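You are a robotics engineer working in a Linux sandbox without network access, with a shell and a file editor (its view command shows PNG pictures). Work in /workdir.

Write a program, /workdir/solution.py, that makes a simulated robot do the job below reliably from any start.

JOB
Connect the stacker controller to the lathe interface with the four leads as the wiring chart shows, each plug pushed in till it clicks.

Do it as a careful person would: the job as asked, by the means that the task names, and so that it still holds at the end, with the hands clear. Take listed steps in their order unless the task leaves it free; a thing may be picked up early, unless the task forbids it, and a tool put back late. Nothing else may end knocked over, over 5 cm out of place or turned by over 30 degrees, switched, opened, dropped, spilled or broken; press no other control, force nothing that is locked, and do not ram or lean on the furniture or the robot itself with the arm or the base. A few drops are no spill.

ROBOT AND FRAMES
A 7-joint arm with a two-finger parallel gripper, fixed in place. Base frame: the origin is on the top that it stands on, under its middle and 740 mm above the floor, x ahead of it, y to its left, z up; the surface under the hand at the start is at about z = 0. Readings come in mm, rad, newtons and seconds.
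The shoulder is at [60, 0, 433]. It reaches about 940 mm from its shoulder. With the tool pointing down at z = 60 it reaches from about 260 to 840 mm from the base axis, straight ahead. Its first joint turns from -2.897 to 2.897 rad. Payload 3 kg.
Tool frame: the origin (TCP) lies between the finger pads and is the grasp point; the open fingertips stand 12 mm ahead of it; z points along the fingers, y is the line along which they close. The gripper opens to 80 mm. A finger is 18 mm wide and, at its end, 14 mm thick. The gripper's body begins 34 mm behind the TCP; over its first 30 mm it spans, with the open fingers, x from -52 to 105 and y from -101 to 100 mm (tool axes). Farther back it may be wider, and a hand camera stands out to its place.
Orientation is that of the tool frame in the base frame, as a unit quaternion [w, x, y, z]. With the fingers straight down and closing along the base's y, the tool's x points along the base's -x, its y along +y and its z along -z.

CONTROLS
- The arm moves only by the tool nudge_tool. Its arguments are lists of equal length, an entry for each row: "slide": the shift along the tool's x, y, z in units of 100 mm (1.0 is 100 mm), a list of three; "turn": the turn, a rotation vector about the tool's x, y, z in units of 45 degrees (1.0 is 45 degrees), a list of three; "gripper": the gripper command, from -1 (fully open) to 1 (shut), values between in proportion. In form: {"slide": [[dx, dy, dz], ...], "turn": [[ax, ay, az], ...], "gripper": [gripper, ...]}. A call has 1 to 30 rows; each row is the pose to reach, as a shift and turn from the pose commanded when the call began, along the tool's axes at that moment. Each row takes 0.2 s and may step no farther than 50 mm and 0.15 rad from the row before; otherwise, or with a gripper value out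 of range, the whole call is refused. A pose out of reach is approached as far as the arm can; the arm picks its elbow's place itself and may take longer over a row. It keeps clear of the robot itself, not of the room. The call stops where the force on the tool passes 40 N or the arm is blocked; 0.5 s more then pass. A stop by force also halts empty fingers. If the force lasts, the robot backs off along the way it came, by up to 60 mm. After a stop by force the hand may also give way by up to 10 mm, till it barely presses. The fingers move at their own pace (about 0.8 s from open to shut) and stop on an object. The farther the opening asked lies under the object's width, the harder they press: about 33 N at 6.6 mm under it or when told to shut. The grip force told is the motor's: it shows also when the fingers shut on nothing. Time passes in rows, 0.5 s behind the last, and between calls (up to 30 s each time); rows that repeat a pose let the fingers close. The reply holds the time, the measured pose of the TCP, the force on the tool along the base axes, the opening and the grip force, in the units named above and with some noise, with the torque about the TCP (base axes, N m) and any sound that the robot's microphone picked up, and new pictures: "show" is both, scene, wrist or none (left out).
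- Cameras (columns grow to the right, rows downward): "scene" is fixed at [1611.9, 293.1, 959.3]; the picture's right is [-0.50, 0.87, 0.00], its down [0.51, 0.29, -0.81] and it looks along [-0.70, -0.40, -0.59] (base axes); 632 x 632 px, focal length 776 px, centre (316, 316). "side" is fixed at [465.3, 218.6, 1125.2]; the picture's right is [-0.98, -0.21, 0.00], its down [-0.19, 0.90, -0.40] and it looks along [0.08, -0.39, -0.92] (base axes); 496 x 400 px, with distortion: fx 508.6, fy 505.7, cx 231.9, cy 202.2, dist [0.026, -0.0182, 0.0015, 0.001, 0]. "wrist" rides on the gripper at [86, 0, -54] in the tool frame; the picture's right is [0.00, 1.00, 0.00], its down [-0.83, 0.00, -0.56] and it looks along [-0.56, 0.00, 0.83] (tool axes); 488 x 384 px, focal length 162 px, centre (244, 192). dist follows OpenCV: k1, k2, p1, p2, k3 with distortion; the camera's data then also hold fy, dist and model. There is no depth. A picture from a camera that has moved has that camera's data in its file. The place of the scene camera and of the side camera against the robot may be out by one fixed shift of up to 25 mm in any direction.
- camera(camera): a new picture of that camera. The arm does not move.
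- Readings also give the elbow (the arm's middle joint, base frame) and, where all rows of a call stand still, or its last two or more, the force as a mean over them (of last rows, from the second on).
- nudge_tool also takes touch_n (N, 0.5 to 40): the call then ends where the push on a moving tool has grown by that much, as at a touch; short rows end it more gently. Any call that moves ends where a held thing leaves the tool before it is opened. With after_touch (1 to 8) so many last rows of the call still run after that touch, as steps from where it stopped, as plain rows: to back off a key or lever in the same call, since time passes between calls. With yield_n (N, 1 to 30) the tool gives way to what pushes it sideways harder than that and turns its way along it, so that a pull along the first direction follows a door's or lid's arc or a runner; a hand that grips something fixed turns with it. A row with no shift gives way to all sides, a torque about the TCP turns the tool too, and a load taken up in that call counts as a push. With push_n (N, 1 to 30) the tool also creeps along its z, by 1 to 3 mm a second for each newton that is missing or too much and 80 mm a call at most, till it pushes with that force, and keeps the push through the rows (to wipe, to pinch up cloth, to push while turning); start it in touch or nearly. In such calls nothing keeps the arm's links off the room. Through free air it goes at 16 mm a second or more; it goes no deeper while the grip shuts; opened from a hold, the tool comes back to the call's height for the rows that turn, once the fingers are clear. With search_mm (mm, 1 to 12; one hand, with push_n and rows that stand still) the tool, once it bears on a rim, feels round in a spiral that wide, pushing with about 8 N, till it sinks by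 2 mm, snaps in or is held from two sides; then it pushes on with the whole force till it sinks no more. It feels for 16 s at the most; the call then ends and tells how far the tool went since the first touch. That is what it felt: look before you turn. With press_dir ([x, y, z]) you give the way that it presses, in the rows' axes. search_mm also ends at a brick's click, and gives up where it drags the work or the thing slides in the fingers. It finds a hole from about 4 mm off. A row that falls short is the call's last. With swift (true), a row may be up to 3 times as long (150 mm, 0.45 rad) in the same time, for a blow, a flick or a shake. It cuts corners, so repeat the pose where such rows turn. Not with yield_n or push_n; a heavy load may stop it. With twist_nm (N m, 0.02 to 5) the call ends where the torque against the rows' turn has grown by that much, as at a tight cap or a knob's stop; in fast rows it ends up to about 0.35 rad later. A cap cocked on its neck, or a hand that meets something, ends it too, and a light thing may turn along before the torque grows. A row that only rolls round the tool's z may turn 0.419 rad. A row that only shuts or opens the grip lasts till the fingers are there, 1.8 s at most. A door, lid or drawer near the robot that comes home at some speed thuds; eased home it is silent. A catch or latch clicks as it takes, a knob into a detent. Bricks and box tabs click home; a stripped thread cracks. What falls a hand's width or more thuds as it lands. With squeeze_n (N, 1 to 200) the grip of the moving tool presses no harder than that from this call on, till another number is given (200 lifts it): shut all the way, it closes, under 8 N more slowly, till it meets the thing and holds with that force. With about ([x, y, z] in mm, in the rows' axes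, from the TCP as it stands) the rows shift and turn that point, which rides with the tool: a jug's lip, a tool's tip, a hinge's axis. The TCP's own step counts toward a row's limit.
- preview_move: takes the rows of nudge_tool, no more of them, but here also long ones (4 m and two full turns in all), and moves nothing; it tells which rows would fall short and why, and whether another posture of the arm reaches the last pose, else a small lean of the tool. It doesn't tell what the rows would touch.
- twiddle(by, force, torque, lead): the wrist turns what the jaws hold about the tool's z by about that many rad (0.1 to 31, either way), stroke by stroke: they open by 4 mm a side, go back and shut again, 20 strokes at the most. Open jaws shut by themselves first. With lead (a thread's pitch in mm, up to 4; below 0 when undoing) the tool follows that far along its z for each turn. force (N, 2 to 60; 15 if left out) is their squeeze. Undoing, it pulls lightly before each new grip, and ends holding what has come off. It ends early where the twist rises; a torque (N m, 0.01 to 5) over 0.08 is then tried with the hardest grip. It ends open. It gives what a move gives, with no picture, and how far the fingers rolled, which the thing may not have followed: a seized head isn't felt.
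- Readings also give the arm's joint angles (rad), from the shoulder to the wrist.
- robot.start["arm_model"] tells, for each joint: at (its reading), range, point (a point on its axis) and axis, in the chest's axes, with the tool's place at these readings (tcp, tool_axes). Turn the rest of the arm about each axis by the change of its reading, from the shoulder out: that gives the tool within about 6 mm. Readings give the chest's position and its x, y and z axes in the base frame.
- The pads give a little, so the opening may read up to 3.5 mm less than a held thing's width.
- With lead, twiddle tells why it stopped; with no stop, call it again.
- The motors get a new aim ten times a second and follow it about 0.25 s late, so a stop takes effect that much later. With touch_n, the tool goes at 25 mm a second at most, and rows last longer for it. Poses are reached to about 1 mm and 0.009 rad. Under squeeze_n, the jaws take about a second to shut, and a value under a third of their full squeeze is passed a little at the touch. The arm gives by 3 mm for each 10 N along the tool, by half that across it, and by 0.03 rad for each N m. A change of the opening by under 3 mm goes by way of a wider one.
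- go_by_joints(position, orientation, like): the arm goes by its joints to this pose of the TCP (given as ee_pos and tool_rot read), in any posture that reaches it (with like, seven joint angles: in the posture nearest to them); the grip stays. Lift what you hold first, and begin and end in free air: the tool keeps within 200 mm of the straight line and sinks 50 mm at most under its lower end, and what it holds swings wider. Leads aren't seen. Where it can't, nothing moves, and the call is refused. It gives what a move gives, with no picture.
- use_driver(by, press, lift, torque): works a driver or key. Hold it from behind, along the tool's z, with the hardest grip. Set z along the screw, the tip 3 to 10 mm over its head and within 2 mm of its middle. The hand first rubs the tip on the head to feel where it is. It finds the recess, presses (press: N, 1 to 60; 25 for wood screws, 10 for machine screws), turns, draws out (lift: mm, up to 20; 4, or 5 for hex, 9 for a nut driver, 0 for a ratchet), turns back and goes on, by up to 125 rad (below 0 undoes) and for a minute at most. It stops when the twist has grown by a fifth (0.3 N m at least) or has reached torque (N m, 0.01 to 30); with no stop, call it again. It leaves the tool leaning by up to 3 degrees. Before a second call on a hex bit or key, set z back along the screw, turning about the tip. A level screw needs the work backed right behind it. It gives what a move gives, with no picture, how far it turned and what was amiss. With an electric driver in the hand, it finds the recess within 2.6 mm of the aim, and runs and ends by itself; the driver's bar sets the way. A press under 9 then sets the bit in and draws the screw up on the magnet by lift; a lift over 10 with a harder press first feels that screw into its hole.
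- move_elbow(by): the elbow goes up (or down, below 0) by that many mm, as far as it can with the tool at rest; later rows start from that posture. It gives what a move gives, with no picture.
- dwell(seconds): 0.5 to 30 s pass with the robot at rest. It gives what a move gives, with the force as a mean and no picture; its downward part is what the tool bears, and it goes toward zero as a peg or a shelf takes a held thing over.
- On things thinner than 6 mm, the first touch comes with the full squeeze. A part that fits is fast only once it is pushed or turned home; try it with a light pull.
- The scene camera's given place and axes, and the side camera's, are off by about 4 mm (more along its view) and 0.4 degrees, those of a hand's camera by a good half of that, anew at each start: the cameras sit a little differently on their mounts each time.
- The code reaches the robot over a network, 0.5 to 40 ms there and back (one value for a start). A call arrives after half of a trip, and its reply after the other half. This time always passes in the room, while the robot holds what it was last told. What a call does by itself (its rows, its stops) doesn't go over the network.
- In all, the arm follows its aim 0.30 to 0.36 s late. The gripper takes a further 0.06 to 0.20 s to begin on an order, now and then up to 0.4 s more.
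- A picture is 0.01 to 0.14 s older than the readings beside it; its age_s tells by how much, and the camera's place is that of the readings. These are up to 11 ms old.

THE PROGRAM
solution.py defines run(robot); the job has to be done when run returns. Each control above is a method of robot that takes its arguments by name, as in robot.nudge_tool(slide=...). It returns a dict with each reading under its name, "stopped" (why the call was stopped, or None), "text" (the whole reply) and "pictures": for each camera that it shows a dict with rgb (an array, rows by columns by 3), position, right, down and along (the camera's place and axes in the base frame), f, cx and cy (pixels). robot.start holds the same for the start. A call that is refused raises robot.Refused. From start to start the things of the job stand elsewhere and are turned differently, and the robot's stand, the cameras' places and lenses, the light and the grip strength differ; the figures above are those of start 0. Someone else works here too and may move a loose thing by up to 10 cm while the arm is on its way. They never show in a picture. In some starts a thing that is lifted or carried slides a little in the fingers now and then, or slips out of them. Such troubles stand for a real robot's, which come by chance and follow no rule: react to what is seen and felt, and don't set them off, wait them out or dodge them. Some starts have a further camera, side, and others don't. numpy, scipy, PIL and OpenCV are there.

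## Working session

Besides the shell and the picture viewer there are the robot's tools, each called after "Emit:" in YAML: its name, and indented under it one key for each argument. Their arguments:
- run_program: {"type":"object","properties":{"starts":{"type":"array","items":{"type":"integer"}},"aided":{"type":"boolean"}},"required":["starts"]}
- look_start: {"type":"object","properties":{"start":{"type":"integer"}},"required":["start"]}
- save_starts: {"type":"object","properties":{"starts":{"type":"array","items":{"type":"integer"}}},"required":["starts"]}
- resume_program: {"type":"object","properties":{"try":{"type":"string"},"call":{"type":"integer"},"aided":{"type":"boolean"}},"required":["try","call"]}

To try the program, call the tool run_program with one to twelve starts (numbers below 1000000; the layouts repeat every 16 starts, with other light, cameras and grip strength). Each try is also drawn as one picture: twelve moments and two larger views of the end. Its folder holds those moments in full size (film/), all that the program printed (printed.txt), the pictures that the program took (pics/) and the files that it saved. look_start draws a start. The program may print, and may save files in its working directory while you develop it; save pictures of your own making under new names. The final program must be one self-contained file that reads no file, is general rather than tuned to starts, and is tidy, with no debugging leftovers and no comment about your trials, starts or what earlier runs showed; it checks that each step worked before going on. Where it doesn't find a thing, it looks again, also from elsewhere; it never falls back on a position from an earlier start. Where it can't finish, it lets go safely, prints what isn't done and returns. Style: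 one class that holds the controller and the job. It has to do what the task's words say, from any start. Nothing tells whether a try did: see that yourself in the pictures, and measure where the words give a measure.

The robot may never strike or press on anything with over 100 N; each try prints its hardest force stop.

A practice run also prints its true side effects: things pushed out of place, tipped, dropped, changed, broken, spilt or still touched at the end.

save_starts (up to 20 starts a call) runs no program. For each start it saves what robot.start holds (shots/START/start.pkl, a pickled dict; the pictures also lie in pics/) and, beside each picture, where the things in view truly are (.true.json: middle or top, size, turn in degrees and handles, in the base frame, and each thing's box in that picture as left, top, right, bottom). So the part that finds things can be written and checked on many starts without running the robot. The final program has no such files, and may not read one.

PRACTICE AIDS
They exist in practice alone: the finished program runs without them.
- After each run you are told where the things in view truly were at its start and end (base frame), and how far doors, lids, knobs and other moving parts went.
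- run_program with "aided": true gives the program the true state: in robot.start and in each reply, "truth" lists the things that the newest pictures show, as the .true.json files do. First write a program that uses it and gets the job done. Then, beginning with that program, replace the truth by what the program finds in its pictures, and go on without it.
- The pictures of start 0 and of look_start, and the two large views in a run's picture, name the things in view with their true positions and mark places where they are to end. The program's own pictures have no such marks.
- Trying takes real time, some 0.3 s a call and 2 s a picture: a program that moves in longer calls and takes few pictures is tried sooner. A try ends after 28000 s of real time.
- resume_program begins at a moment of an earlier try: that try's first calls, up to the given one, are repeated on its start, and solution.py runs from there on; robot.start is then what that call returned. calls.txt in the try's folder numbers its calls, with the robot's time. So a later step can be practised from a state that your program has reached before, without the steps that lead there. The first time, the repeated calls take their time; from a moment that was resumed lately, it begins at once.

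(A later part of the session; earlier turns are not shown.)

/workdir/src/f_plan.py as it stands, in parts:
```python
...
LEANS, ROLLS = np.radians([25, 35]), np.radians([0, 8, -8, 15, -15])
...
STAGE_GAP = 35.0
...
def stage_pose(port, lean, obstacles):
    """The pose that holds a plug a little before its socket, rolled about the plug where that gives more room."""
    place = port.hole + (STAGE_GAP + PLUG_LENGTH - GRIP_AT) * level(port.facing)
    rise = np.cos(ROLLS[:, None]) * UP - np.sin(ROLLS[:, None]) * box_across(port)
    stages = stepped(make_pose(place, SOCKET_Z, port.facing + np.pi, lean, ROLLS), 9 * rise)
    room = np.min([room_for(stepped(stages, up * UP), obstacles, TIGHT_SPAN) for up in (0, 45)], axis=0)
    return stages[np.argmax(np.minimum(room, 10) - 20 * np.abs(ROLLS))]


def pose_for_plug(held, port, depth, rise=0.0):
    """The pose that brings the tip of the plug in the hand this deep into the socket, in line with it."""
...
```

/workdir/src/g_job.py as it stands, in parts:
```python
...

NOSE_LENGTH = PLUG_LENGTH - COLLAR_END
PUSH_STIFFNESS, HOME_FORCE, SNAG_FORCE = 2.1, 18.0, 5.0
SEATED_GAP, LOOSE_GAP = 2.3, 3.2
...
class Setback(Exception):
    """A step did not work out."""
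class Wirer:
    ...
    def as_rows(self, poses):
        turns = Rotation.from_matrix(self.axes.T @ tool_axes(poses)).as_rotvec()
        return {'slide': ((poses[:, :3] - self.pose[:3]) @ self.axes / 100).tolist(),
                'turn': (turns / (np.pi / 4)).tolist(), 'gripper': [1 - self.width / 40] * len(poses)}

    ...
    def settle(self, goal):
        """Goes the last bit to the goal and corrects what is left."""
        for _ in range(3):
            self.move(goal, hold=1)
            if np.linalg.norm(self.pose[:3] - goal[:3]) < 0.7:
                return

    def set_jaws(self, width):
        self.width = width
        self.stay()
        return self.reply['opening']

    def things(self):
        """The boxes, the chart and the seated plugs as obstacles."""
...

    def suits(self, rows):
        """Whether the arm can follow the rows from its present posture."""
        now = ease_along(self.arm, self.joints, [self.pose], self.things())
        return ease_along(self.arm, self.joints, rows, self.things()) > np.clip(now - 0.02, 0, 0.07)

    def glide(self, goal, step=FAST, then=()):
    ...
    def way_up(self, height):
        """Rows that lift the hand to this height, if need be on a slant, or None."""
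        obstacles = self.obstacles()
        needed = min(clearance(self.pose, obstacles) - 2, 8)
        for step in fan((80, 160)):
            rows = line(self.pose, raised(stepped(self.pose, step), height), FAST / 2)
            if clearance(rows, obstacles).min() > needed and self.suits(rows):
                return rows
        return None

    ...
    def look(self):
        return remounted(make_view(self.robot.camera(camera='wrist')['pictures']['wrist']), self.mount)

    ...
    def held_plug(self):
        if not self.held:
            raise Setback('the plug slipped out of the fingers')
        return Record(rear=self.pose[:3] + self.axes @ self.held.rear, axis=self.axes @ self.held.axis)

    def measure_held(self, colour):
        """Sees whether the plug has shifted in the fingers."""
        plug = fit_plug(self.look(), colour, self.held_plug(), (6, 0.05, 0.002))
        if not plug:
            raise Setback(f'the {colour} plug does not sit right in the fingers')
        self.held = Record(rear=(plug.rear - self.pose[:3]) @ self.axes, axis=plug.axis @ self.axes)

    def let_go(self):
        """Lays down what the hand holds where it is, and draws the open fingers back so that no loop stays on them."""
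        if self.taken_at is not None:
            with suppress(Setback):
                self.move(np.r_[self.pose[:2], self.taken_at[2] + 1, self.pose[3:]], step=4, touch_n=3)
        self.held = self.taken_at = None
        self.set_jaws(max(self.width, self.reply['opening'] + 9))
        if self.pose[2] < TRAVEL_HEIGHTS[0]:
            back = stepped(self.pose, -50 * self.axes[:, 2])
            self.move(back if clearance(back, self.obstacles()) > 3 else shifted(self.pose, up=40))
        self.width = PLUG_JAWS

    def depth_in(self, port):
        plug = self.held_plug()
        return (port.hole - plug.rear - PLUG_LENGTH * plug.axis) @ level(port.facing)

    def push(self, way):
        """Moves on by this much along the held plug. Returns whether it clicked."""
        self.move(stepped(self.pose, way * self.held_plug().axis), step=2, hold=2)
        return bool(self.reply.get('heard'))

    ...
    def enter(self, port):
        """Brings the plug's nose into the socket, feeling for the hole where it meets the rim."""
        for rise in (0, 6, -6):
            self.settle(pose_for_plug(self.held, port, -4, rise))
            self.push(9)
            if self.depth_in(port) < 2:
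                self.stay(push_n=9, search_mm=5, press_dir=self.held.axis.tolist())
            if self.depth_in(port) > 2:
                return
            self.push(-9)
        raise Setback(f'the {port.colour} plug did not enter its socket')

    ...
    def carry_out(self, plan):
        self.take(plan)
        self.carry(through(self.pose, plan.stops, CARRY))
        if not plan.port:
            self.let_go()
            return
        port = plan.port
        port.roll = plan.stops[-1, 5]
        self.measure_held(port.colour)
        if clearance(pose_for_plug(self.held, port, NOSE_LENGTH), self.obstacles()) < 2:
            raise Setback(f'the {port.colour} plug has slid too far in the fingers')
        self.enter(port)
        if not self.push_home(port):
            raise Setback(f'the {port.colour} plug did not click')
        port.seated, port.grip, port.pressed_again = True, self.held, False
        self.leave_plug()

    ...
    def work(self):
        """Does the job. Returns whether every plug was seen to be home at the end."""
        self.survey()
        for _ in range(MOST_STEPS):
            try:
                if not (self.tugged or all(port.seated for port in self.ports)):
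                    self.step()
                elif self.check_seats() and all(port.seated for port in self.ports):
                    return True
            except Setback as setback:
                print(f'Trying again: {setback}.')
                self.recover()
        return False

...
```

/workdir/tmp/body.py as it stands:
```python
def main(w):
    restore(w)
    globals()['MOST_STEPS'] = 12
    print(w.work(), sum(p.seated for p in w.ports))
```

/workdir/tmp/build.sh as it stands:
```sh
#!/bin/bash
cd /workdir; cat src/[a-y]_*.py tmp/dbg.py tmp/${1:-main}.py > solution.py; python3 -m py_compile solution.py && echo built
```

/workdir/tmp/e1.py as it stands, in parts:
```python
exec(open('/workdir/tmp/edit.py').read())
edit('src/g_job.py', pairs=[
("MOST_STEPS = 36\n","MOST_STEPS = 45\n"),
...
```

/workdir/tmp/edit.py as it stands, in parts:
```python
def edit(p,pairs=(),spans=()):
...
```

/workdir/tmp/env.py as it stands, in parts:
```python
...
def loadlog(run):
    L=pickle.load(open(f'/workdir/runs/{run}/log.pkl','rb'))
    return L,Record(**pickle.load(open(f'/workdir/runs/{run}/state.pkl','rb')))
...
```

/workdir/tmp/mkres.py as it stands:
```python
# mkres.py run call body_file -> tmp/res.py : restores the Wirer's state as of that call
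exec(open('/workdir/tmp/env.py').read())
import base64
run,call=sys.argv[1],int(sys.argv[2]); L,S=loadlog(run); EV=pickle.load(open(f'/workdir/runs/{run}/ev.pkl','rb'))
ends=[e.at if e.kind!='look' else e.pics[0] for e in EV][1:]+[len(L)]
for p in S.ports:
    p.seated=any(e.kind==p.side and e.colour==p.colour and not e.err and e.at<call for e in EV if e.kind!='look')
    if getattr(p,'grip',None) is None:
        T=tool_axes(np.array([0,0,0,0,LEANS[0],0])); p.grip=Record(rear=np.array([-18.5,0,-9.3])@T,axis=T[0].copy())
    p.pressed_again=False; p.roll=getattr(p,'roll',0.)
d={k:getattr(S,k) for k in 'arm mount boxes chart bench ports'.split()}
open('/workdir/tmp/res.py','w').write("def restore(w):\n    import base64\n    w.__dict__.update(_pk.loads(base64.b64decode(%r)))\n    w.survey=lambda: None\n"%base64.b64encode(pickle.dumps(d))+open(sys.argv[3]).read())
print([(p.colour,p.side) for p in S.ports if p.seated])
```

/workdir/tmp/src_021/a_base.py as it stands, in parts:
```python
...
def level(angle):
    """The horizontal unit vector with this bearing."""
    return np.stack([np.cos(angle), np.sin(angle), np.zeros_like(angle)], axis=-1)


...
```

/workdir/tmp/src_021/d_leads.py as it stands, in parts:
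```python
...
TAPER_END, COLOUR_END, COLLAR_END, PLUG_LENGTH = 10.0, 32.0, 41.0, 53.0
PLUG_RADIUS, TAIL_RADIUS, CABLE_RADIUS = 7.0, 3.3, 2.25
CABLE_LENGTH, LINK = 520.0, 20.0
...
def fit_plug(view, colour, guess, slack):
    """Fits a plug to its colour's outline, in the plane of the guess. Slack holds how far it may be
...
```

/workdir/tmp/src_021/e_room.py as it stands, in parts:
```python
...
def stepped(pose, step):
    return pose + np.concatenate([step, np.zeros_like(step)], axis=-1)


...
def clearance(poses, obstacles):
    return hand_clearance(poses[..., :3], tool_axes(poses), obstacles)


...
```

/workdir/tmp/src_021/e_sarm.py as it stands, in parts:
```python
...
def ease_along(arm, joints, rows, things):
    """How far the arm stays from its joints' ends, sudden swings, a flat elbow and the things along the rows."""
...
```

```bash
cd /workdir && ls runs | tail -15; grep -n "#15[0-9] \|#16[0-9] \|#14[0-9] \|@ PLAN" runs/023_start22/log.txt | cut -c1-220 | tail -50
```

```text
021_start8
021_start9
022_start9
023_start16
023_start17
023_start18
023_start19
023_start20
023_start21
023_start22
023_start23
023_start24
023_start25
023_start26
023_start27
32:@ PLAN 1 yellow lathe cost 137 [296.2 -98.   15.7 187.5  25.    0. ] top 119
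67:@ PLAN 3 yellow stacker cost 9 [ 808.3 -189.9   15.7  345.    25.     0. ] top 119
101:@ PLAN 5 red stacker cost 218 [670.4 -97.6  15.7 330.   25.    0. ] top 360
140:@ PLAN 7 red lathe cost 99 [493.9 -35.3  15.7 232.5  25.    0. ] top 119
176:@ PLAN 9 blue stacker cost 241 [738.2  39.9  15.7 360.   25.    0. ] top 180
214:@ PLAN 11 blue lathe cost 10 [324.2  38.2  15.7 202.5  25.    0. ] top 110
237:   #140 nudge 7  t 374.2 [239.6, -227.5, 60.0] F [3.8, 0.9, -0.4] w 13.2 j [-0.7  0.5 -0.1  2.7 -2.5  0.4  0.2]  
239:   #141 nudge 3  t 376.3 [239.7, -227.5, 59.9] F [0.2, 0.2, -0.5] w 22.0 j [-0.7  0.5 -0.1  2.7 -2.5  0.4  0.2]  
240:   #142 nudge 5  t 377.9 [239.3, -219.3, 99.9] F [0.7, 0.0, 0.6] w 22.0 j [-0.7  0.3 -0.2  2.8 -2.4  0.4  0. ]  
242:   #143 nudge 19  t 382.3 [417.5, 97.9, 212.6] F [-0.1, 1.4, -0.4] w 22.0 j [ 0.   0.1  0.4  2.7 -0.7  0.8 -0.6]  
243:   #144 camera pic 144
244:   #145 nudge 9  t 384.8 [628.1, 58.4, 214.7] F [0.3, -0.1, 0.3] w 22.0 j [-0.   0.5  0.2  2.  -0.8  0.9 -0.8]  
245:   #146 camera pic 146
247:   #147 nudge 1  t 387.1 [628.0, 58.4, 214.7] F [0.4, -0.1, -1.1] w 22.0 j [-0.   0.5  0.2  2.  -0.8  0.9 -0.8]  
248:   #148 go_by 0 {'like': [-0.0, 0.7, 0.0, 1.9, 0.3, 0.1, -3.5]} t 391.5 [750.2, -55.9, 160.0] F [0.0, 0.9, 0.9] w 22.0 j [-0.1  0.7  0.   1.9  0.2  0.1 -3.4]  
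249:   #149 nudge 7  t 393.5 [749.6, -56.6, 55.5] F [-0.9, 0.5, -0.7] w 22.0 j [-0.1  1.   0.1  1.8 -0.  -0.1 -3.3]  
250:@ PLAN 13 green stacker cost 264 [750.2 -56.1  15.7 360.   25.    0. ] top 440
252:   #150 camera pic 150
254:   #151 nudge 4  t 395.1 [748.9, -55.2, 33.8] F [-0.3, -0.4, 0.1] w 22.0 j [-0.1  1.1  0.   1.7 -0.  -0.1 -3.2]  
255:   #152 nudge 2  t 396.1 [747.2, -54.9, 33.9] F [0.0, -0.2, 0.8] w 22.0 j [-0.1  1.1  0.   1.7 -0.  -0.1 -3.2]  
256:   #153 nudge 2  t 397.1 [748.9, -55.1, 32.7] F [-0.3, 0.4, 0.2] w 22.0 j [-0.1  1.1  0.   1.7 -0.  -0.1 -3.2]  
257:   #154 nudge 7 {'touch_n': 3} t 399.1 [748.3, -56.3, 17.3] F [-0.7, -0.4, 1.2] w 22.0 j [-0.1  1.1  0.   1.7 -0.  -0.1 -3.2]  
258:   #155 nudge 3  t 400.6 [748.3, -56.3, 17.3] F [0.1, 0.6, -0.4] w 13.1 j [-0.1  1.1  0.   1.7 -0.  -0.1 -3.2]  
259:   #156 nudge 16 {'touch_n': 5.0} t 418.3 [555.9, -54.5, 392.1] F [0.7, 0.4, 0.2] w 13.1 j [-0.4 -0.3  0.3  2.6  0.3  0.4 -3.5]  
260:   #157 nudge 16 {'touch_n': 5.0} t 436.4 [521.0, 53.7, 327.0] F [0.5, 0.3, 0.2] w 13.1 j [-0.9 -0.4  1.1  2.7  0.1  0.3 -2.4]  
261:   #158 nudge 15 {'touch_n': 5.0} t 451.7 [508.7, -180.3, 57.0] F [0.5, -0.6, -0.1] w 13.1 j [-2.7 -0.9  2.6  2.4  0.3  0.  -1.8]  
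262:   #159 camera pic 159
266:   #160 nudge 5  t 453.3 [510.0, -211.4, 61.3] F [0.4, -0.1, -0.6] w 13.1 j [-2.8 -0.9  2.6  2.3  0.2  0.  -1.8]  
267:   #161 nudge 2  t 454.4 [509.7, -211.2, 60.2] F [-0.2, -0.4, -0.1] w 13.1 j [-2.8 -0.9  2.6  2.4  0.2 -0.  -1.8]  
268:   #162 nudge 7  t 456.4 [509.5, -218.5, 60.2] F [1.6, 4.0, -1.8] w 13.1 j [-2.8 -0.9  2.6  2.3  0.2 -0.  -1.8]  
274:   #163 nudge 10  t 459.0 [509.5, -226.8, 60.7] F [-2.0, 20.2, -1.1] w 13.1 j [-2.8 -0.9  2.6  2.3  0.2 -0.  -1.9] snap 
276:   #164 nudge 7  t 461.0 [509.5, -226.7, 60.5] F [4.6, -1.2, -2.3] w 13.1 j [-2.8 -0.9  2.6  2.3  0.2 -0.  -1.9]  
278:   #165 nudge 3  t 462.9 [509.5, -226.7, 60.4] F [-0.6, 0.5, -0.1] w 22.0 j [-2.8 -0.9  2.6  2.3  0.2 -0.  -1.8]  
279:   #166 nudge 5  t 464.5 [507.5, -218.6, 99.6] F [0.2, -0.4, -0.4] w 22.0 j [-2.7 -0.8  2.5  2.4  0.2  0.  -1.9]  
283:   #167 nudge 3  t 470.1 [507.6, -218.8, 99.5] F [0.4, 1.0, 0.6] w 31.1 j [-2.7 -0.8  2.5  2.4  0.2  0.  -1.8]  
287:   #168 nudge 3  t 476.4 [507.6, -218.8, 99.5] F [0.3, 0.5, -0.4] w 40.2 j [-2.7 -0.8  2.5  2.4  0.2  0.  -1.8]  
291:   #169 nudge 3  t 482.1 [507.5, -218.7, 99.4] F [-0.5, 0.3, -0.6] w 49.2 j [-2.7 -0.8  2.5  2.4  0.2  0.  -1.8]  
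```

```bash
cd /workdir && cat src/b_box.py src/c_chart.py; cat tmp/env.py tmp/edit.py tmp/odd.py
```

```text
# ---------------------------------------------------------------- boxes and sockets

SOCKET_Z, SOCKET_PITCH = 50.0, 50.0
SOCKET_STEPS = np.arange(4) - 1.5
BOX_WIDTH, BOX_DEPTH, BOX_HEIGHT = 226.0, 100.0, 100.0


def log_grey(view):
    return np.log(view.rgb.astype(np.float32).mean(axis=2) + 10)


def box_across(box):
    """The direction in which someone facing the box reads."""
    return level(box.facing + np.pi / 2)


def sockets_of(box):
    return box.middle + SOCKET_STEPS[:, None] * box.pitch * box_across(box)


def socket_scores(view, points, across):
    """How much each point looks like a dark hole in a ring on an upright face."""
    grey = log_grey(view)

    def circle(radius):
        angles = np.arange(8) * np.pi / 4
        return np.sort([sample(view, grey, points + radius * (np.cos(a) * across + np.sin(a) * UP), np.nan)
                        for a in angles], axis=0)

    hole = circle(2.5).mean(axis=0)
    return np.clip(np.nan_to_num(np.minimum(circle(7.5)[1], circle(13.5)[3]) - hole), 0, 0.5)


def find_socket_rows(views, middle, facing):
    """Two rows of four sockets, side by side on faces turned roughly this way, or none."""
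    step, across = 1.5, level(facing + np.pi / 2)
    grid = plane_grid(at_height(middle, SOCKET_Z), across, level(facing), 960, 600, step)
    angles = np.radians(np.arange(-24, 25, 2))
    best = np.zeros((len(angles),) + grid.shape[:2], np.float32)
    for view in views:
        scores = cv2.dilate(socket_scores(view, grid, across), np.ones((3, 3)))
        for i, angle in enumerate(angles):
            shifts = np.outer(SOCKET_STEPS, [np.sin(angle), -np.cos(angle)]) * SOCKET_PITCH / step
            four = np.sort([ndimage.shift(scores, s.round(), order=0) for s in shifts], axis=0)
            best[i] = np.maximum(best[i], np.sqrt(four[0] * four.mean(axis=0)))
    rows = []
    while best.max() > 0.16 and len(rows) < 12:
        i, r, c = np.unravel_index(best.argmax(), best.shape)
        rows.append(Record(middle=grid[r, c].copy(), facing=facing + angles[i], pitch=SOCKET_PITCH,
                           score=best[i, r, c]))
        best[:, np.linalg.norm(grid - grid[r, c], axis=2) < 25] = 0

    def merit(pair):
        between = pair[1].middle - pair[0].middle
        askew = max(abs(unit(between) @ level(row.facing)) for row in pair)
        if askew > 0.17 or not BOX_WIDTH < np.linalg.norm(between) < 2 * BOX_WIDTH:
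            return 0
        return pair[0].score + pair[1].score - askew + sum(row.middle - middle for row in pair) @ level(facing) / 1000

    return list(max((pair for pair in combinations(rows, 2) if merit(pair)), key=merit, default=()))


def locate_socket(view, guess, across, reach):
    """The pixel of the socket's middle within reach of the guess, or None."""
    step, half = 0.4, 12.0
    grid = plane_grid(guess, across, -UP, 2 * (half + reach), 2 * (half + reach), step)
    patch = sample(view, log_grey(view), grid, np.nan)
    if np.isnan(patch).any():
        return None
    radius = np.linalg.norm(plane_grid(0 * UP, across, UP, 2 * half, 2 * half, step), axis=2)
    hole, ring = np.clip(5.4 - radius, 0, 1), np.clip(radius - 5.4, 0, 1) * np.clip(9 - radius, 0, 1)
    kernel = (ring / ring.sum() - hole / hole.sum()).astype(np.float32)
    contrast = ndimage.gaussian_filter(cv2.matchTemplate(patch, kernel, cv2.TM_CCORR), 1)
    r, c = np.unravel_index(contrast.argmax(), contrast.shape)
    if contrast[r, c] < 0.2 or not (0 < r < len(contrast) - 1 and 0 < c < len(contrast) - 1):
        return None

    def peak(a, b, d):
        return (a - d) / (2 * (a - 2 * b + d))

    right = (c + peak(*contrast[r, c - 1:c + 2])) * step - reach
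    down = (r + peak(*contrast[r - 1:r + 2, c])) * step - reach
    return project(view, guess + right * across - down * UP)


def remounted(view, mount):
    """The view with the camera shifted and turned, in its own axes, by the mount's error."""
    return Record(**{**vars(view), 'place': view.place + view.axes @ mount[:3],
                     'axes': view.axes @ Rotation.from_rotvec(mount[3:]).as_matrix()})


def fit_boxes(views, boxes):
    """Fits the boxes' places and the hand camera's mount to the sockets seen in these views."""
    def unpack(x):
        return x[:6], [Record(middle=b[:3], facing=b[3], pitch=b[4]) for b in x[6:].reshape(-1, 5)]

    def misses(x):
        mount, fitted = unpack(x)
        cameras = [remounted(view, mount) for view in views]
        holes = [sockets_of(box) for box in fitted]
        off = [(project(cameras[v], holes[b][k]) - pixel) / 0.3 for v, b, k, pixel in seen]
        priors = [mount[:3] / 5, mount[3:] / 0.008, [(box.middle[2] - SOCKET_Z) / 0.5 for box in fitted],
                  [(box.pitch - SOCKET_PITCH) / 0.2 for box in fitted]]
        return np.concatenate(off + priors)

    x = np.concatenate([np.zeros(6)] + [[*box.middle, box.facing, box.pitch] for box in boxes])
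    for reach in (14.0, 6.0, 3.2):
        mount, fitted = unpack(x)
        seen = []
        for v, view in enumerate(views):
            camera = remounted(view, mount)
            for b, box in enumerate(fitted):
                for k, hole in enumerate(sockets_of(box)):
                    sight = camera.place - hole
                    if np.linalg.norm(sight) < 260 and unit(sight) @ level(box.facing) > 0.4:
                        pixel = locate_socket(camera, hole, box_across(box), reach)
                        if pixel is not None:
                            seen.append((v, b, k, pixel))
        if any(sum(s[1] == b for s in seen) < 6 for b in range(len(boxes))):
            return None
        x = least_squares(misses, x, loss='soft_l1', x_scale='jac').x
    mount, fitted = unpack(x)
    spread = np.median(np.linalg.norm(misses(x)[:2 * len(seen)].reshape(-1, 2), axis=1)) * 0.3
    return Record(mount=mount, boxes=fitted, spread=spread, count=len(seen))


# ---------------------------------------------------------------- the wiring chart

CHART_WIDTH, CHART_LENGTH, CHART_LEAN = 420.0, 297.0, np.radians(26)
CHART_ROWS = (184.0, 136.0, 88.0, 40.0)
CHART_BARS = (-102.0, -78.0, -54.0, 46.0, 64.0, 82.0)
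CHART_GAPS = (-122.0, -24.0, 14.0, 104.0)
CHART_WORD = 143.0
LABEL_RISE = 27.0


def chart_axes(facing):
    """The directions to the right and up along the leaning card."""
    return level(facing + np.pi / 2), UP * np.cos(CHART_LEAN) - level(facing) * np.sin(CHART_LEAN)


def find_chart(view, near, facing):
    """The foot and bearing of a card with four coloured bars, or None."""
    colour = np.minimum(np.max(list(colour_images(view.rgb).values()), axis=0) / 0.7, 1)

    def search(middle, size, step, angles, image):
        feet = plane_grid(middle, level(0), level(np.pi / 2), size, size, step)
        best = Record(score=-1)
        for angle in angles:
            right, up = chart_axes(angle)

            def mean(places, heights):
                return np.mean([sample(view, image, feet + a * right + b * up)
                                for a in places for b in heights], axis=0)

            rows = [mean(CHART_BARS, [b]) - mean(CHART_GAPS, [b]) - mean((-78, 64), (b - 16, b + 16))
                    for b in CHART_ROWS]
            scores = (np.min(rows, axis=0) + np.mean(rows, axis=0)) / 2
            if scores.max() > best.score:
                best = Record(score=scores.max(), facing=angle, foot=feet.reshape(-1, 3)[scores.argmax()])
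        return best

    rough = search(at_height(near, 0), 1300, 8, facing + np.radians(np.arange(-40, 41, 5)),
                   cv2.GaussianBlur(colour, (0, 0), 1))
    chart = search(rough.foot, 50, 1.5, rough.facing + np.radians(np.arange(-5, 5.1, 0.5)), colour)
    return chart if chart.score > 0.4 else None


def word_picture(patch):
    """Light writing on a dark ground, cut to its outline and brought to one size."""
    if np.isnan(patch).any():
        return None
    ink = cv2.morphologyEx(cv2.GaussianBlur(patch, (0, 0), 1), cv2.MORPH_TOPHAT, np.ones((25, 25)))

    def extent(profile, share):
        inked = np.flatnonzero(profile > profile.min() + share * np.ptp(profile))
        return slice(inked[0], inked[-1] + 1)

    rows = extent(ink.mean(axis=1), 0.4)
    word = cv2.resize(ink[rows, extent(ink[rows].mean(axis=0), 0.25)], (72, 20), interpolation=cv2.INTER_AREA)
    word = cv2.GaussianBlur(word, (0, 0), 1.3) - cv2.GaussianBlur(word, (0, 0), 6)
    return unit(word - word.mean())


def word_likeness(first, second):
    if first is None or second is None:
        return 0.0
    return float(cv2.matchTemplate(np.pad(first, ((1, 1), (3, 3))), second, cv2.TM_CCORR).max())


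def socket_words(view, box):
    """The word above each socket of the box."""
    grey = np.exp(log_grey(view))
    return [word_picture(sample(view, grey, plane_grid(hole + LABEL_RISE * UP, box_across(box), -UP,
                                                       49, 20, 0.25), np.nan))
            for hole in sockets_of(box)]


def chart_rows(view, chart):
    """For each row of the chart, how strongly its bar has each colour, and its word."""
    right, up = chart_axes(chart.facing)
    images, grey = colour_images(view.rgb), np.exp(log_grey(view))
    colours, words = [], []
    for b in CHART_ROWS:
        bar = np.array([[chart.foot + a * right + b * up for a in CHART_BARS]])
        colours.append([sample(view, image, bar).mean() for image in images.values()])
        plate = plane_grid(chart.foot + CHART_WORD * right + b * up, right, -up, 90, 28, 0.45)
        words.append(word_picture(sample(view, grey, plate, np.nan)))
    return np.array(colours), words


def best_pairing(scores):
    """The column for each row that gives the highest sum, and its lead over the next best."""
    ranked = sorted(permutations(range(4)), key=lambda order: -scores[range(4), order].sum())
    return ranked[0], scores[range(4), ranked[0]].sum() - scores[range(4), ranked[1]].sum()
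import sys,pickle,time,glob,json,re; sys.path[:0]=['/workdir/tmp']
from util import load,truth,pk
exec(''.join(open(f).read() for f in sorted(glob.glob('/workdir/src/[a-z]_*.py'))))
np.set_printoptions(suppress=True,precision=2,linewidth=200,legacy='1.25')
def loadlog(run):
    L=pickle.load(open(f'/workdir/runs/{run}/log.pkl','rb'))
    return L,Record(**pickle.load(open(f'/workdir/runs/{run}/state.pkl','rb')))
def pic(L,i,mount=np.zeros(6),cam='wrist'):
    p=dict(L[i][2]['pictures'][cam])
    if isinstance(p['rgb'],bytes): p['rgb']=cv2.imdecode(np.frombuffer(p['rgb'],np.uint8),1)
    v=make_view(p)
    return remounted(v,mount) if cam=='wrist' else v
def grid_of(ims,cols):
    h=max(i.shape[0] for i in ims); w=max(i.shape[1] for i in ims); rows=-(-len(ims)//cols); c=np.zeros((rows*h,cols*w,3),np.uint8)
    for n,i in enumerate(ims): c[n//cols*h:n//cols*h+i.shape[0],n%cols*w:n%cols*w+i.shape[1]]=i
    return c
def save(im,f='/workdir/tmp/m.png'): cv2.imwrite(f,np.ascontiguousarray(im[:,:,::-1]))
def edit(p,pairs=(),spans=()):
    p='/workdir/'+p; s=open(p).read()
    for a,b in pairs:
        assert a in s,(p,a)
        s=s.replace(a,b)
    for a,b,new in spans:
        i=s.index(a); j=s.index(b,i) if b else len(s)
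        s=s[:i]+new+s[j:]
    open(p,'w').write(s)
exec(open('/workdir/tmp/env.py').read())
from collections import Counter
known=('t:','ee_pos','tool_rot','ft_force','mean force','torque','opening','grip_force','joint angles','elbow:','joints allow','chest ','stops so far')
C={}
for r in sorted(x for a in sys.argv[1:] for x in glob.glob(f'/workdir/runs/{a}*')):
    L,S=loadlog(r.split('/')[-1])
    for i,(n,k,o) in enumerate(L):
        if n in ('start','camera'): continue
        for l in o.get('text','').split('\n'):
            if not l.startswith(known): C.setdefault(re.sub(r'[-\d.]+','#',l)[:150],[]).append(r.split('/')[-1].replace('_start','/')+':%d'%i)
for k,v in C.items(): print(len(v),k,v[:6])
```

```bash
cd /workdir && awk '/#29[0-9] /,/#325 /' runs/023_start25/log.txt | cut -c1-200 | head -90; ls runs/023_start25 runs/023_start25/film | head -40
```

```text
   #290 nudge 2  t 791.8 [450.8, -157.7, 36.8] F [-0.4, 0.4, 0.1] w 21.7 j [-0.7  0.7  0.3  2.3 -1.1  0.7 -0.1]  
   #291 nudge 7 {'touch_n': 3} t 793.9 [450.6, -157.0, 21.2] F [-1.0, -0.6, 0.6] w 21.7 j [-0.7  0.8  0.3  2.2 -1.1  0.7 -0.1]  
   #292 nudge 3  t 795.4 [450.6, -157.0, 21.4] F [0.2, -0.7, 0.2] w 13.9 j [-0.7  0.8  0.3  2.2 -1.1  0.7 -0.1]  
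   #293 nudge 16 {'touch_n': 5.0} t 807.4 [339.8, -282.2, 57.2] F [0.7, 0.4, 0.2] w 13.9 j [-1.   0.6  0.2  2.4 -2.1  0.4 -0.4]  
   #294 camera pic 294
= fit_plug {rear=[ 339.8 -261.7   42.9] axis=<-89.8,-0.2>} (0.0s)
  HELD tip [32.52, 0.08, -14.52] rear [-20.48, 0.12, -14.32]
> enter
   #295 nudge 5  t 809.1 [341.1, -312.3, 65.0] F [-0.3, 7.4, 0.3] w 13.9 j [-1.   0.6  0.1  2.4 -2.1  0.4 -0.4]  
   #296 nudge 2  t 810.2 [341.0, -312.3, 64.9] F [0.6, 8.1, 0.8] w 13.9 j [-1.   0.6  0.1  2.4 -2.1  0.4 -0.4]  
   #297 nudge 2  t 811.3 [340.9, -312.4, 64.9] F [1.0, 13.1, 1.1] w 13.9 j [-1.   0.6  0.1  2.4 -2.1  0.4 -0.4]  
   #298 nudge 7  t 813.4 [340.4, -312.7, 64.2] F [-1.0, 29.1, 2.6] w 13.9 j [-1.   0.6  0.1  2.4 -2.1  0.4 -0.4]  
= depth_in -5.37 (0.0s)
   #299 nudge 3 {'push_n': 9, 'search_mm': 5, 'press_dir': [0.9054493609104863, 0.0007221269297272201, 0.4244536881209645]} t 830.3 [335.6, -312.5, 60.8] F [-0.5, 8.6, 1.7] w 13.9 j [-1.   0.6  0.1  2
= depth_in -5.32 (0.0s)
   #300 nudge 7  t 832.4 [335.8, -306.9, 60.6] F [-0.6, -0.3, -0.2] w 13.9 j [-1.   0.6  0.1  2.4 -2.1  0.4 -0.4]  
   #301 nudge 3  t 833.7 [340.1, -312.3, 70.2] F [-0.5, 1.1, -0.6] w 13.9 j [-1.   0.6  0.1  2.4 -2.1  0.4 -0.4]  
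   #302 nudge 2  t 834.8 [340.5, -312.4, 70.1] F [-1.0, 6.9, 0.0] w 13.9 j [-1.   0.6  0.1  2.4 -2.1  0.4 -0.4]  
   #303 nudge 2  t 835.8 [340.4, -312.5, 70.1] F [-1.6, 9.8, -0.1] w 13.9 j [-1.   0.6  0.1  2.4 -2.1  0.4 -0.4]  
   #304 nudge 7  t 837.9 [340.9, -312.7, 70.0] F [-2.0, 27.7, 1.6] w 13.9 j [-1.   0.6  0.1  2.4 -2.1  0.3 -0.5]  
= depth_in -5.49 (0.0s)
   #305 nudge 3 {'push_n': 9, 'search_mm': 5, 'press_dir': [0.9054493609104863, 0.0007221269297272201, 0.4244536881209645]} t 854.8 [338.6, -312.5, 75.1] F [2.4, 8.7, 0.0] w 13.9 j [-1.   0.6  0.1  2.
= depth_in -5.44 (0.0s)
   #306 nudge 7  t 856.9 [337.2, -306.4, 75.0] F [-0.9, -0.3, -0.2] w 13.9 j [-1.   0.5  0.1  2.4 -2.1  0.4 -0.4]  
   #307 nudge 3  t 858.2 [341.4, -312.4, 57.8] F [-1.2, 3.0, 1.3] w 13.9 j [-1.   0.6  0.1  2.4 -2.1  0.4 -0.4]  
   #308 nudge 2  t 859.3 [341.0, -312.5, 58.2] F [1.1, 6.5, -0.9] w 13.9 j [-1.   0.6  0.1  2.4 -2.1  0.4 -0.4]  
   #309 nudge 2  t 860.4 [340.3, -312.7, 58.3] F [1.8, 9.2, -1.5] w 13.9 j [-1.   0.6  0.1  2.4 -2.1  0.4 -0.4]  
   #310 nudge 7  t 862.5 [339.9, -312.9, 58.2] F [0.8, 26.8, 2.2] w 13.9 j [-1.   0.6  0.1  2.4 -2.1  0.4 -0.4]  
= depth_in -5.14 (0.0s)
   #311 nudge 3 {'push_n': 9, 'search_mm': 5, 'press_dir': [0.9054493609104863, 0.0007221269297272201, 0.4244536881209645]} t 871.4 [340.0, -318.9, 53.6] F [-0.2, 1.4, 0.6] w 13.6 j [-1.   0.6  0.1  2
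= depth_in 1.01 (0.0s)
   #312 nudge 7  t 873.5 [339.0, -309.8, 52.8] F [-0.5, 0.5, -1.0] w 13.6 j [-1.   0.6  0.1  2.4 -2.1  0.4 -0.4]  
! enter the red plug did not enter its socket
! plan the red plug did not enter its socket
> recover
= depth_in -7.39 (0.0s)
   #313 nudge 7  t 875.6 [339.6, -284.6, 53.5] F [0.9, -0.3, 0.0] w 13.6 j [-1.   0.6  0.1  2.4 -2.1  0.4 -0.3]  
   #314 nudge 16 {'touch_n': 5.0} t 886.8 [449.9, -156.7, 47.3] F [-0.4, -0.3, -0.3] w 13.0 j [-0.7  0.7  0.3  2.3 -1.   0.7 -0.2]  
   #315 nudge 7 {'touch_n': 3} t 888.9 [451.0, -156.4, 21.9] F [-0.3, 0.3, 0.3] w 13.0 j [-0.6  0.8  0.3  2.2 -1.1  0.7 -0.1]  
   #316 nudge 3  t 895.0 [450.5, -156.0, 21.9] F [0.5, 0.1, 0.0] w 22.3 j [-0.6  0.8  0.3  2.2 -1.1  0.7 -0.1]  
   #317 nudge 6  t 896.9 [466.3, -142.8, 66.6] F [0.2, -0.1, -0.8] w 22.2 j [-0.7  0.7  0.4  2.3 -1.   0.8 -0.2]  
> see_leads
   #318 nudge 12  t 900.0 [580.4, -39.9, 215.0] F [1.0, 0.9, 0.3] w 21.8 j [-0.6  0.4  0.6  2.2 -1.   0.9 -0.8] thud 
   #319 camera pic 319
   #320 nudge 8  t 902.4 [421.0, -85.8, 217.4] F [-0.6, -0.2, 0.5] w 21.8 j [-0.7 -0.   0.6  2.8 -1.   0.6 -0.8]  
   #321 camera pic 321
   #322 nudge 5  t 905.1 [452.0, -59.6, 158.9] F [0.4, 0.6, 0.0] w 21.8 j [-0.7  0.3  0.6  2.6 -1.3  0.7 -0.5]  
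   #323 camera pic 323
= see_leads [{colour=red seated=[{colour=red side=stacker hole=[ 510.6 -350.1   50. ] facing=1.57 roll=0.00 seated=True pressed_again=False}] ends=[{rear=[ 455.7 -120.2    7. ] axis=<-30.0,0.0> seen=T
   #324 nudge 14  t 914.3 [473.4, -130.4, 54.0] F [-0.3, 0.0, -0.1] w 21.8 j [-0.9  0.7  0.4  2.3 -2.5  0.4 -0.7]  
@ PLAN 29 red lathe cost 99 [ 472.1 -129.7   15.7  330.    25.     0. ] top 119
> take
   #325 camera pic 325
runs/023_start25:
calls.txt
ev.pkl
film
film.png
log.pkl
log.txt
pics
printed.txt
solution.py
state.pkl

runs/023_start25/film:
00_0s.png
01_29s.png
02_69s.png
03_96s.png
04_136s.png
05_211s.png
06_276s.png
07_399s.png
08_496s.png
09_624s.png
10_876s.png
11_958s.png
```

```bash
cd /workdir && cat > tmp/q3.py <<'EOF'
exec(open('/workdir/tmp/env.py').read())
for r in sorted(x for a in sys.argv[1:] for x in glob.glob(f'/workdir/runs/{a}*')):
    L,S=loadlog(r.split('/')[-1])
    J=np.array([o['joint angles'] for n,k,o in L if 'joint angles' in o])
    print(r.split('/')[-1],'min q2 %.2f max|q3| %.2f max|q1| %.2f'%(J[:,1].min(),np.abs(J[:,2]).max(),np.abs(J[:,0]).max()), len(L), 't',[o['t'] for n,k,o in L if 't' in o][-1])
EOF
python3 tmp/q3.py 021 023
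```

```text
021_start0 min q2 -0.31 max|q3| 0.68 max|q1| 1.15 206 t 552.1
021_start1 min q2 -0.47 max|q3| 0.89 max|q1| 1.72 275 t 843.7
021_start10 min q2 -0.03 max|q3| 0.61 max|q1| 1.52 215 t 550.2
021_start15 min q2 -0.42 max|q3| 1.01 max|q1| 1.94 283 t 799.9
021_start5 min q2 -0.18 max|q3| 0.89 max|q1| 1.01 267 t 681.5
021_start7 min q2 -0.17 max|q3| 0.90 max|q1| 2.68 409 t 1073.2
021_start8 min q2 -0.28 max|q3| 1.00 max|q1| 1.57 349 t 977.5
021_start9 min q2 -0.11 max|q3| 0.93 max|q1| 1.86 472 t 1229.2
023_start16 min q2 -0.26 max|q3| 0.71 max|q1| 1.13 196 t 530.0
023_start17 min q2 -0.37 max|q3| 0.71 max|q1| 1.50 268 t 707.8
023_start18 min q2 -0.53 max|q3| 0.90 max|q1| 1.77 309 t 838.0
023_start19 min q2 -0.43 max|q3| 0.79 max|q1| 1.32 191 t 506.3
023_start20 min q2 -0.49 max|q3| 0.75 max|q1| 1.57 210 t 577.9
023_start21 min q2 -0.21 max|q3| 0.91 max|q1| 0.99 239 t 607.8
023_start22 min q2 -0.87 max|q3| 2.57 max|q1| 2.83 173 t 500.3
023_start23 min q2 -0.27 max|q3| 0.99 max|q1| 1.91 260 t 721.9
023_start24 min q2 -0.31 max|q3| 0.96 max|q1| 1.68 288 t 800.8
023_start25 min q2 -0.11 max|q3| 0.82 max|q1| 1.87 347 t 958.0
023_start26 min q2 -0.31 max|q3| 0.94 max|q1| 1.41 234 t 577.2
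023_start27 min q2 -0.27 max|q3| 0.68 max|q1| 0.51 198 t 555.3
```

```bash
cd /workdir && cat > tmp/ent.py <<'EOF'
import sys,glob,re
import numpy as np
first=[]
for r in sorted(x for a in sys.argv[1:] for x in glob.glob(f'/workdir/runs/{a}*')):
    t=open(r+'/log.txt').read()
    for m in re.finditer(r'HELD tip (\[.*?\]).*?\n> enter\n(.*?)(> push_home|! enter)',t,re.S):
        d=[float(x) for x in re.findall(r'depth_in (-?[\d.]+)',m.group(2))]
        first.append(d[0])
        if d[0]<2: print(r.split('/')[-1],m.group(1),d,m.group(3))
print(len(first),np.percentile([f for f in first if f>=2],[0,5,50,100]))
EOF
python3 tmp/ent.py 021 023 019 020
```

```text
021_start0 [31.03, 0.0, -8.66] [-1.3, 3.21] > push_home
021_start15 [33.79, 0.14, -11.43] [0.0, 8.82] > push_home
021_start15 [33.52, 0.14, -8.83] [0.58, 7.09] > push_home
023_start16 [34.09, 0.11, -9.69] [0.66, 6.69] > push_home
023_start18 [31.58, 0.09, -13.53] [-3.14, 3.18] > push_home
023_start18 [33.78, 0.05, -9.51] [0.43, 6.42] > push_home
023_start18 [33.33, 0.01, -13.95] [-1.61, 3.67] > push_home
023_start22 [32.73, -0.13, -13.54] [-3.41, 2.9] > push_home
023_start25 [33.57, 0.03, -13.05] [-0.84, 5.22] > push_home
023_start25 [32.48, 0.02, -10.17] [-0.19, 5.19] > push_home
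023_start25 [34.16, 0.05, -13.67] [-4.29, -4.39, -4.18, -4.03, 0.43, 0.92] ! enter
023_start25 [32.52, 0.08, -14.52] [-5.37, -5.32, -5.49, -5.44, -5.14, 1.01] ! enter
023_start26 [33.02, -0.1, -9.32] [0.46, 6.75] > push_home
023_start27 [33.67, 0.01, -9.91] [-0.31, 5.89] > push_home
159 [2.29  2.662 3.35  5.08 ]
```

```bash
cd /workdir && cat > tmp/ent2.py <<'EOF'
import sys,glob,re
for r in sorted(x for a in sys.argv[1:] for x in glob.glob(f'/workdir/runs/{a}*')):
    t=open(r+'/log.txt').read()
    for m in re.finditer(r'HELD tip (\[.*?\]).*?\n> enter\n(.*?)(> push_home|! enter)(.*?)(> see_leads|> check_seats|> recover)',t,re.S):
        d=[float(x) for x in re.findall(r'depth_in (-?[\d.]+)',m.group(2))]
        tip=eval(m.group(1))
        if d[0]<2 or tip[2]<-12:
            P=re.findall(r' t [\d.]+ \[(.*?)\] F \[(.*?)\]',m.group(2)); Q=re.findall(r' t [\d.]+ \[(.*?)\] F \[(.*?)\]',m.group(4))
            print(r.split('/')[-1],m.group(1),d,'z',[p[0].split(', ')[2] for p in P],'home',[(q[0].split(', ')[2],q[1]) for q in Q[:2]], re.findall(r'depth_in (-?[\d.]+)',m.group(4)), 'snap' in m.group(4))
EOF
python3 tmp/ent2.py 021 022 023
```

```text
021_start0 [31.03, 0.0, -8.66] [-1.3, 3.21] z ['58.2', '58.1', '58.9', '58.5', '55.0'] home [('55.7', '-3.8, 21.6, 3.6'), ('56.1', '-5.1, 33.9, 9.2')] ['3.21', '6.48'] True
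021_start15 [33.79, 0.14, -11.43] [0.0, 8.82] z ['61.1', '61.4', '61.0'] home [('61.3', '-8.4, 13.6, 1.5'), ('61.2', '1.1, 5.1, -0.4')] ['8.82'] True
021_start15 [33.52, 0.14, -8.83] [0.58, 7.09] z ['58.4', '57.8', '59.0'] home [('59.3', '-8.1, 4.6, 1.1'), ('59.2', '-2.7, 2.1, 0.3')] ['7.09'] True
022_start9 [34.53, -0.01, -14.24] [3.35, 3.35] z ['64.2', '63.9', '64.5'] home [('63.7', '-1.9, 19.4, 0.2'), ('63.5', '2.2, 3.0, -2.0')] ['3.35'] True
023_start16 [34.09, 0.11, -9.69] [0.66, 6.69] z ['58.7', '59.5', '60.7', '60.6', '60.1'] home [('60.3', '-4.1, 11.9, -0.5'), ('60.1', '-1.9, 2.3, 0.4')] ['6.69'] True
023_start17 [33.51, 0.05, -13.01] [2.88, 2.88] z ['62.6', '63.4', '62.3', '62.8'] home [('63.1', '-21.5, 1.8, 2.1'), ('62.7', '-0.3, 3.1, -0.8')] ['2.88'] True
023_start18 [31.58, 0.09, -13.53] [-3.14, 3.18] z ['61.9', '63.9', '63.8', '63.6', '58.7'] home [('58.8', '-5.3, 19.9, 4.8'), ('58.6', '0.3, 0.4, -0.2')] ['3.18'] True
023_start18 [33.78, 0.05, -9.51] [0.43, 6.42] z ['60.7', '59.6', '57.3', '59.7'] home [('59.7', '-4.9, 11.5, 4.2'), ('59.7', '-0.2, 0.4, -3.2')] ['6.42'] True
023_start18 [33.33, 0.01, -13.95] [-1.61, 3.67] z ['64.1', '64.5', '64.2', '64.1', '60.5'] home [('60.8', '-0.6, 16.9, 4.6'), ('60.6', '2.4, 2.1, -0.6')] ['3.67'] True
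023_start20 [32.85, -0.13, -12.78] [3.79, 3.79] z ['61.3', '63.1', '62.4'] home [('62.6', '0.7, 17.7, 3.1'), ('62.3', '1.5, 1.5, 0.3')] ['3.79'] True
023_start20 [33.28, -0.11, -13.68] [3.36, 3.36] z ['64.7', '63.7', '63.6'] home [('63.2', '2.5, 17.6, 2.8'), ('63.3', '2.7, 3.3, -2.7')] ['3.36'] True
023_start21 [34.4, -0.01, -13.85] [2.73, 2.73] z ['63.7', '63.5'] home [('63.8', '-4.0, 20.3, 2.3'), ('63.4', '-0.1, 3.5, 0.6')] ['2.73'] True
023_start22 [32.73, -0.13, -13.54] [-3.41, 2.9] z ['64.8', '63.4', '63.9', '58.4'] home [('58.9', '-2.1, 18.7, 2.3'), ('58.6', '0.3, 2.2, -0.8')] ['2.90'] True
023_start23 [35.52, 0.03, -13.17] [3.18, 3.18] z ['62.7', '63.6', '63.5', '63.2'] home [('63.6', '-0.8, 20.1, 0.8'), ('63.2', '-2.8, 1.7, 0.4')] ['3.18'] True
023_start25 [33.57, 0.03, -13.05] [-0.84, 5.22] z ['63.7', '62.7', '62.5', '60.1'] home [('60.6', '-1.9, 14.0, 2.4'), ('60.5', '0.5, 3.7, -0.1')] ['5.22'] True
023_start25 [32.48, 0.02, -10.17] [-0.19, 5.19] z ['61.3', '60.0', '59.0', '57.1'] home [('57.7', '-5.0, 15.8, 5.7'), ('57.6', '-1.5, 0.8, 2.5')] ['5.19'] True
023_start25 [34.16, 0.05, -13.67] [-4.29, -4.39, -4.18, -4.03, 0.43, 0.92] z ['63.1', '63.5', '63.6', '66.1', '68.1', '69.4', '70.3', '70.3', '67.8', '67.8', '58.1', '54.9', '56.2', '58.5'] home [] [] False
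023_start25 [32.52, 0.08, -14.52] [-5.37, -5.32, -5.49, -5.44, -5.14, 1.01] z ['65.0', '64.9', '64.9', '64.2', '60.8', '60.6', '70.2', '70.1', '70.1', '70.0', '75.1', '75.0', '57.8', '58.2', '58.3', '58.2', '53.6', '52.8'] home [] [] False
023_start25 [33.44, 0.13, -13.62] [2.65, 2.65] z ['65.1', '62.9', '63.4', '64.4'] home [('63.9', '-6.5, 20.1, 0.3'), ('63.5', '-2.2, 3.4, -4.7')] ['2.65'] True
023_start26 [33.02, -0.1, -9.32] [0.46, 6.75] z ['60.2', '60.2', '58.9', '58.9', '59.6'] home [('59.9', '10.4, 11.3, 1.0'), ('59.7', '3.2, 0.7, -3.9')] ['6.75'] True
023_start27 [33.67, 0.01, -9.91] [-0.31, 5.89] z ['59.1', '60.0', '59.8', '57.5'] home [('58.1', '-3.2, 11.4, 1.8'), ('58.0', '-0.8, 3.6, -0.4')] ['5.89'] True
023_start27 [34.19, 0.01, -13.81] [4.49, 4.49] z ['64.0', '63.9'] home [('63.6', '-3.1, 18.5, 1.1'), ('63.3', '-1.8, 3.6, 1.0')] ['4.49'] True
```

```bash
cd /workdir && rm -rf tmp/src_023 && cp -r src tmp/src_023 && python3 - <<'EOF'
exec(open('/workdir/tmp/edit.py').read())
edit('src/g_job.py',pairs=[
('''    def suits(self, rows):
        """Whether the arm can follow the rows from its present posture."""
        now = ease_along(self.arm, self.joints, [self.pose], self.things())
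        return ease_along(self.arm, self.joints, rows, self.things()) > np.clip(now - 0.02, 0, 0.07)
''','''    def ease(self, rows):
        return ease_along(self.arm, self.joints, rows, self.things())

    def suits(self, rows):
        """Whether the arm can follow the rows from its present posture."""
        return self.ease(rows) > np.clip(self.ease([self.pose]) - 0.02, 0, 0.07)

    def frees(self, rows):
        """Whether the arm is in a posture that suits no rows, but gets through these."""
        return self.ease([self.pose]) <= 0 and 'every row is in reach' in self.robot.preview_move(**self.as_rows(rows))['text']
'''),
("if clearance(rows, obstacles).min() > needed and self.suits(rows):","if clearance(rows, obstacles).min() > needed and (self.suits(rows) or self.frees(rows)):"),
("        self.set_jaws(max(self.width, self.reply['opening'] + 9))\n","        if not self.width:\n            self.set_jaws(min(self.reply['opening'] + 9, 80))\n"),
("            except Setback as setback:\n                print(f'Trying again","            except (Setback, self.robot.Refused) as setback:\n                print(f'Trying again"),
("raise Setback(f'the {port.colour} plug has slid too far in the fingers')","raise Setback(f'the hand has no room to push the {port.colour} plug home')"),
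('''        plug = fit_plug(self.look(), colour, self.held_plug(), (6, 0.05, 0.002))
        if not plug:
            raise Setback(f'the {colour} plug does not sit right in the fingers')
        self.held = Record(rear=(plug.rear - self.pose[:3]) @ self.axes, axis=plug.axis @ self.axes)
''','''        view = self.look()
        plug = fit_plug(view, colour, self.held_plug(), (6, 0.05, 0.002))
        if not plug:
            raise Setback(f'the {colour} plug does not sit right in the fingers')
        sight = view.place - plug.rear - COLOUR_END * plug.axis
        self.held = Record(rear=(plug.rear - self.pose[:3]) @ self.axes, axis=plug.axis @ self.axes,
                           sight=sight @ self.axes * [1, 0, 1] / (sight @ plug.axis))
'''),
('''        """Brings the plug's nose into the socket, feeling for the hole where it meets the rim."""
        for rise in (0, 6, -6):
            self.settle(pose_for_plug(self.held, port, -4, rise))
            self.push(9)
            if self.depth_in(port) < 2:
''','''        """Brings the plug's nose into the socket, feeling for the hole where it meets the rim.
        A plug that meets the box early sits nearer to the camera, along its line of sight, than it seemed."""
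        for rise in (0, 0, 6, -6):
            self.settle(pose_for_plug(self.held, port, -4, rise))
            self.push(9)
            if self.depth_in(port) < -1.5:
                self.held.rear -= self.depth_in(port) * self.held.sight
            elif self.depth_in(port) < 2:
'''),
])
edit('src/f_plan.py',pairs=[
('''    return stages[np.argmax(np.minimum(room, 10) - 20 * np.abs(ROLLS))]
''','''    homes = stepped(stages, -(STAGE_GAP + NOSE_LENGTH) * level(port.facing))
    return stages[np.argmax(np.minimum(room, 10) - 20 * np.abs(ROLLS) - 100 * (clearance(homes, obstacles) < 3))]
'''),
])
edit('src/g_job.py',pairs=[("NOSE_LENGTH = PLUG_LENGTH - COLLAR_END\n","")])
edit('src/d_leads.py',pairs=[("PLUG_RADIUS, TAIL_RADIUS","NOSE_LENGTH = PLUG_LENGTH - COLLAR_END\nPLUG_RADIUS, TAIL_RADIUS")])
EOF
grep -n "preview\|every row" -r runs/0[01]*/log.txt tmp/*.py | head -5; grep -l "every row is in reach" runs/*/log.pkl | head -3; cat runs/023_start22/calls.txt | sed -n 160,170p | cut -c1-150
```

```text
runs/008_start0/log.txt:14:   #15 preview_move would fall short: row 26, 27, 28, 29, 30 (row 26: joint 5, 6 at its end (1 is at the shoulder); short by 3.0 mm and 0.157 rad; another posture of the arm reaches the last pose)
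runs/008_start0/log.txt:15:   #16 preview_move would fall short: row 26, 27, 28, 29, 30 (row 26: joint 5, 6 at its end (1 is at the shoulder); short by 3.0 mm and 0.157 rad; another posture of the arm reaches the last pose)
runs/008_start0/log.txt:16:   #17 preview_move would fall short: row 25, 26, 27, 28, 29, 30 (row 25: joint 5, 6 at its end (1 is at the shoulder); short by 1.0 mm and 0.227 rad; another posture of the arm reaches the last pose)
runs/008_start0/log.txt:17:   #18 preview_move would fall short: row 25, 26, 27, 28, 29, 30 (row 25: joint 5, 6 at its end (1 is at the shoulder); short by 1.0 mm and 0.227 rad; another posture of the arm reaches the last pose)
runs/008_start0/log.txt:18:   #19 preview_move would fall short: row 25, 26, 27, 28, 29, 30 (row 25: joint 5, 6 at its end (1 is at the shoulder); short by 1.0 mm and 0.227 rad; another posture of the arm reaches the last pose)
runs/008_start0/log.pkl
runs/008_start13/log.pkl
runs/008_start7/log.pkl
160 453.3 s nudge_tool
161 454.4 s nudge_tool
162 456.4 s nudge_tool
163 459.0 s nudge_tool
164 461.0 s nudge_tool
165 462.9 s nudge_tool
166 464.5 s nudge_tool
167 470.1 s nudge_tool
168 476.4 s nudge_tool
169 482.1 s nudge_tool
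170 488.0 s nudge_tool
```

```bash
cd /workdir && python3 tmp/mkres.py 023_start22 166 tmp/body.py && tmp/build.sh res
```

```text
[('yellow', 'stacker'), ('yellow', 'lathe'), ('blue', 'stacker'), ('blue', 'lathe'), ('red', 'stacker'), ('red', 'lathe'), ('green', 'stacker')]
built
```

Emit:
resume_program:
  try: "023_start22"
  call: 166

```text
start 22: the program ran to its end; ended at 519 s after 29 calls; force stops 0; side effects: none; picture: runs/024_start22/film.png
truly, at the start (base frame, mm): yellow lead middle [569.0, -138.0, 3.0]; yellow plug middle [842.0, -194.0, 7.0], turned -95.0 degrees; yellow plug middle [294.0, -98.0, 7.0], turned -84.0 degrees; blue lead middle [458.0, 39.0, 3.0]; blue plug middle [743.0, 41.0, 7.0], turned -89.0 degrees; blue plug middle [174.0, 37.0, 7.0], turned -89.0 degrees; red lead middle [415.0, -152.0, 4.0]; red plug middle [698.0, -123.0, 7.0], turned -93.0 degrees; red plug middle [131.0, -171.0, 7.0], turned -82.0 degrees; green lead middle [472.0, -49.0, 3.0]; green plug middle [756.0, -56.0, 7.0], turned -90.0 degrees; green plug middle [187.0, -44.0, 7.0], turned -90.0 degrees
truly, at the end (base frame, mm): yellow lead middle [502.0, -108.0, 21.0]; yellow plug middle [660.0, -235.0, 50.0], turned -153.0 degrees; yellow plug middle [340.0, -235.0, 50.0], turned 153.0 degrees; blue lead middle [429.0, -116.0, 28.0]; blue plug middle [610.0, -235.0, 50.0], turned -20.0 degrees; blue plug middle [240.0, -234.0, 50.0], turned -128.0 degrees; red lead middle [440.0, -104.0, 25.0]; red plug middle [560.0, -235.0, 50.0], turned -3.0 degrees; red plug middle [390.0, -234.0, 49.0], turned 179.0 degrees; green lead middle [402.0, -95.0, 26.0]; green plug middle [510.0, -235.0, 50.0], turned -16.0 degrees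; green plug middle [290.0, -235.0, 50.0], turned -136.0 degrees
True 8
real 58 calls 29
```

```bash
cd /workdir && tmp/build.sh main; grep -n "force" runs/021_start15/log.txt | grep -v push_force | cut -c1-260 | head -5; n=$(grep -n "40" runs/021_start15/log.txt | grep -i "passed\|over\|stopp" | head -1 | cut -d: -f1); echo $n; grep -n -B12 -A8 "none of the free" runs/023_start17/log.txt | cut -c1-230 | head -70
```

```text
built
41:   #28 nudge 7 {'touch_n': 3} t 59.3 [264.1, -80.5, 17.1] F [-0.4, -0.5, 0.0] w 22.0 j [-0.1  0.7 -0.2  2.7 -1.5  0.2  0.5]  stopped in row 7: the force on the tool passed its limit at 40 N (the 
134:   #87 nudge 7 {'touch_n': 3} t 255.5 [781.0, 398.6, 15.3] F [0.7, 0.3, 0.0] w 22.1 j [ 0.4  1.5  0.1  0.9 -0.1  0.1 -3.3]  stopped in row 7: the force on the tool changed by as much as was aske
41
```

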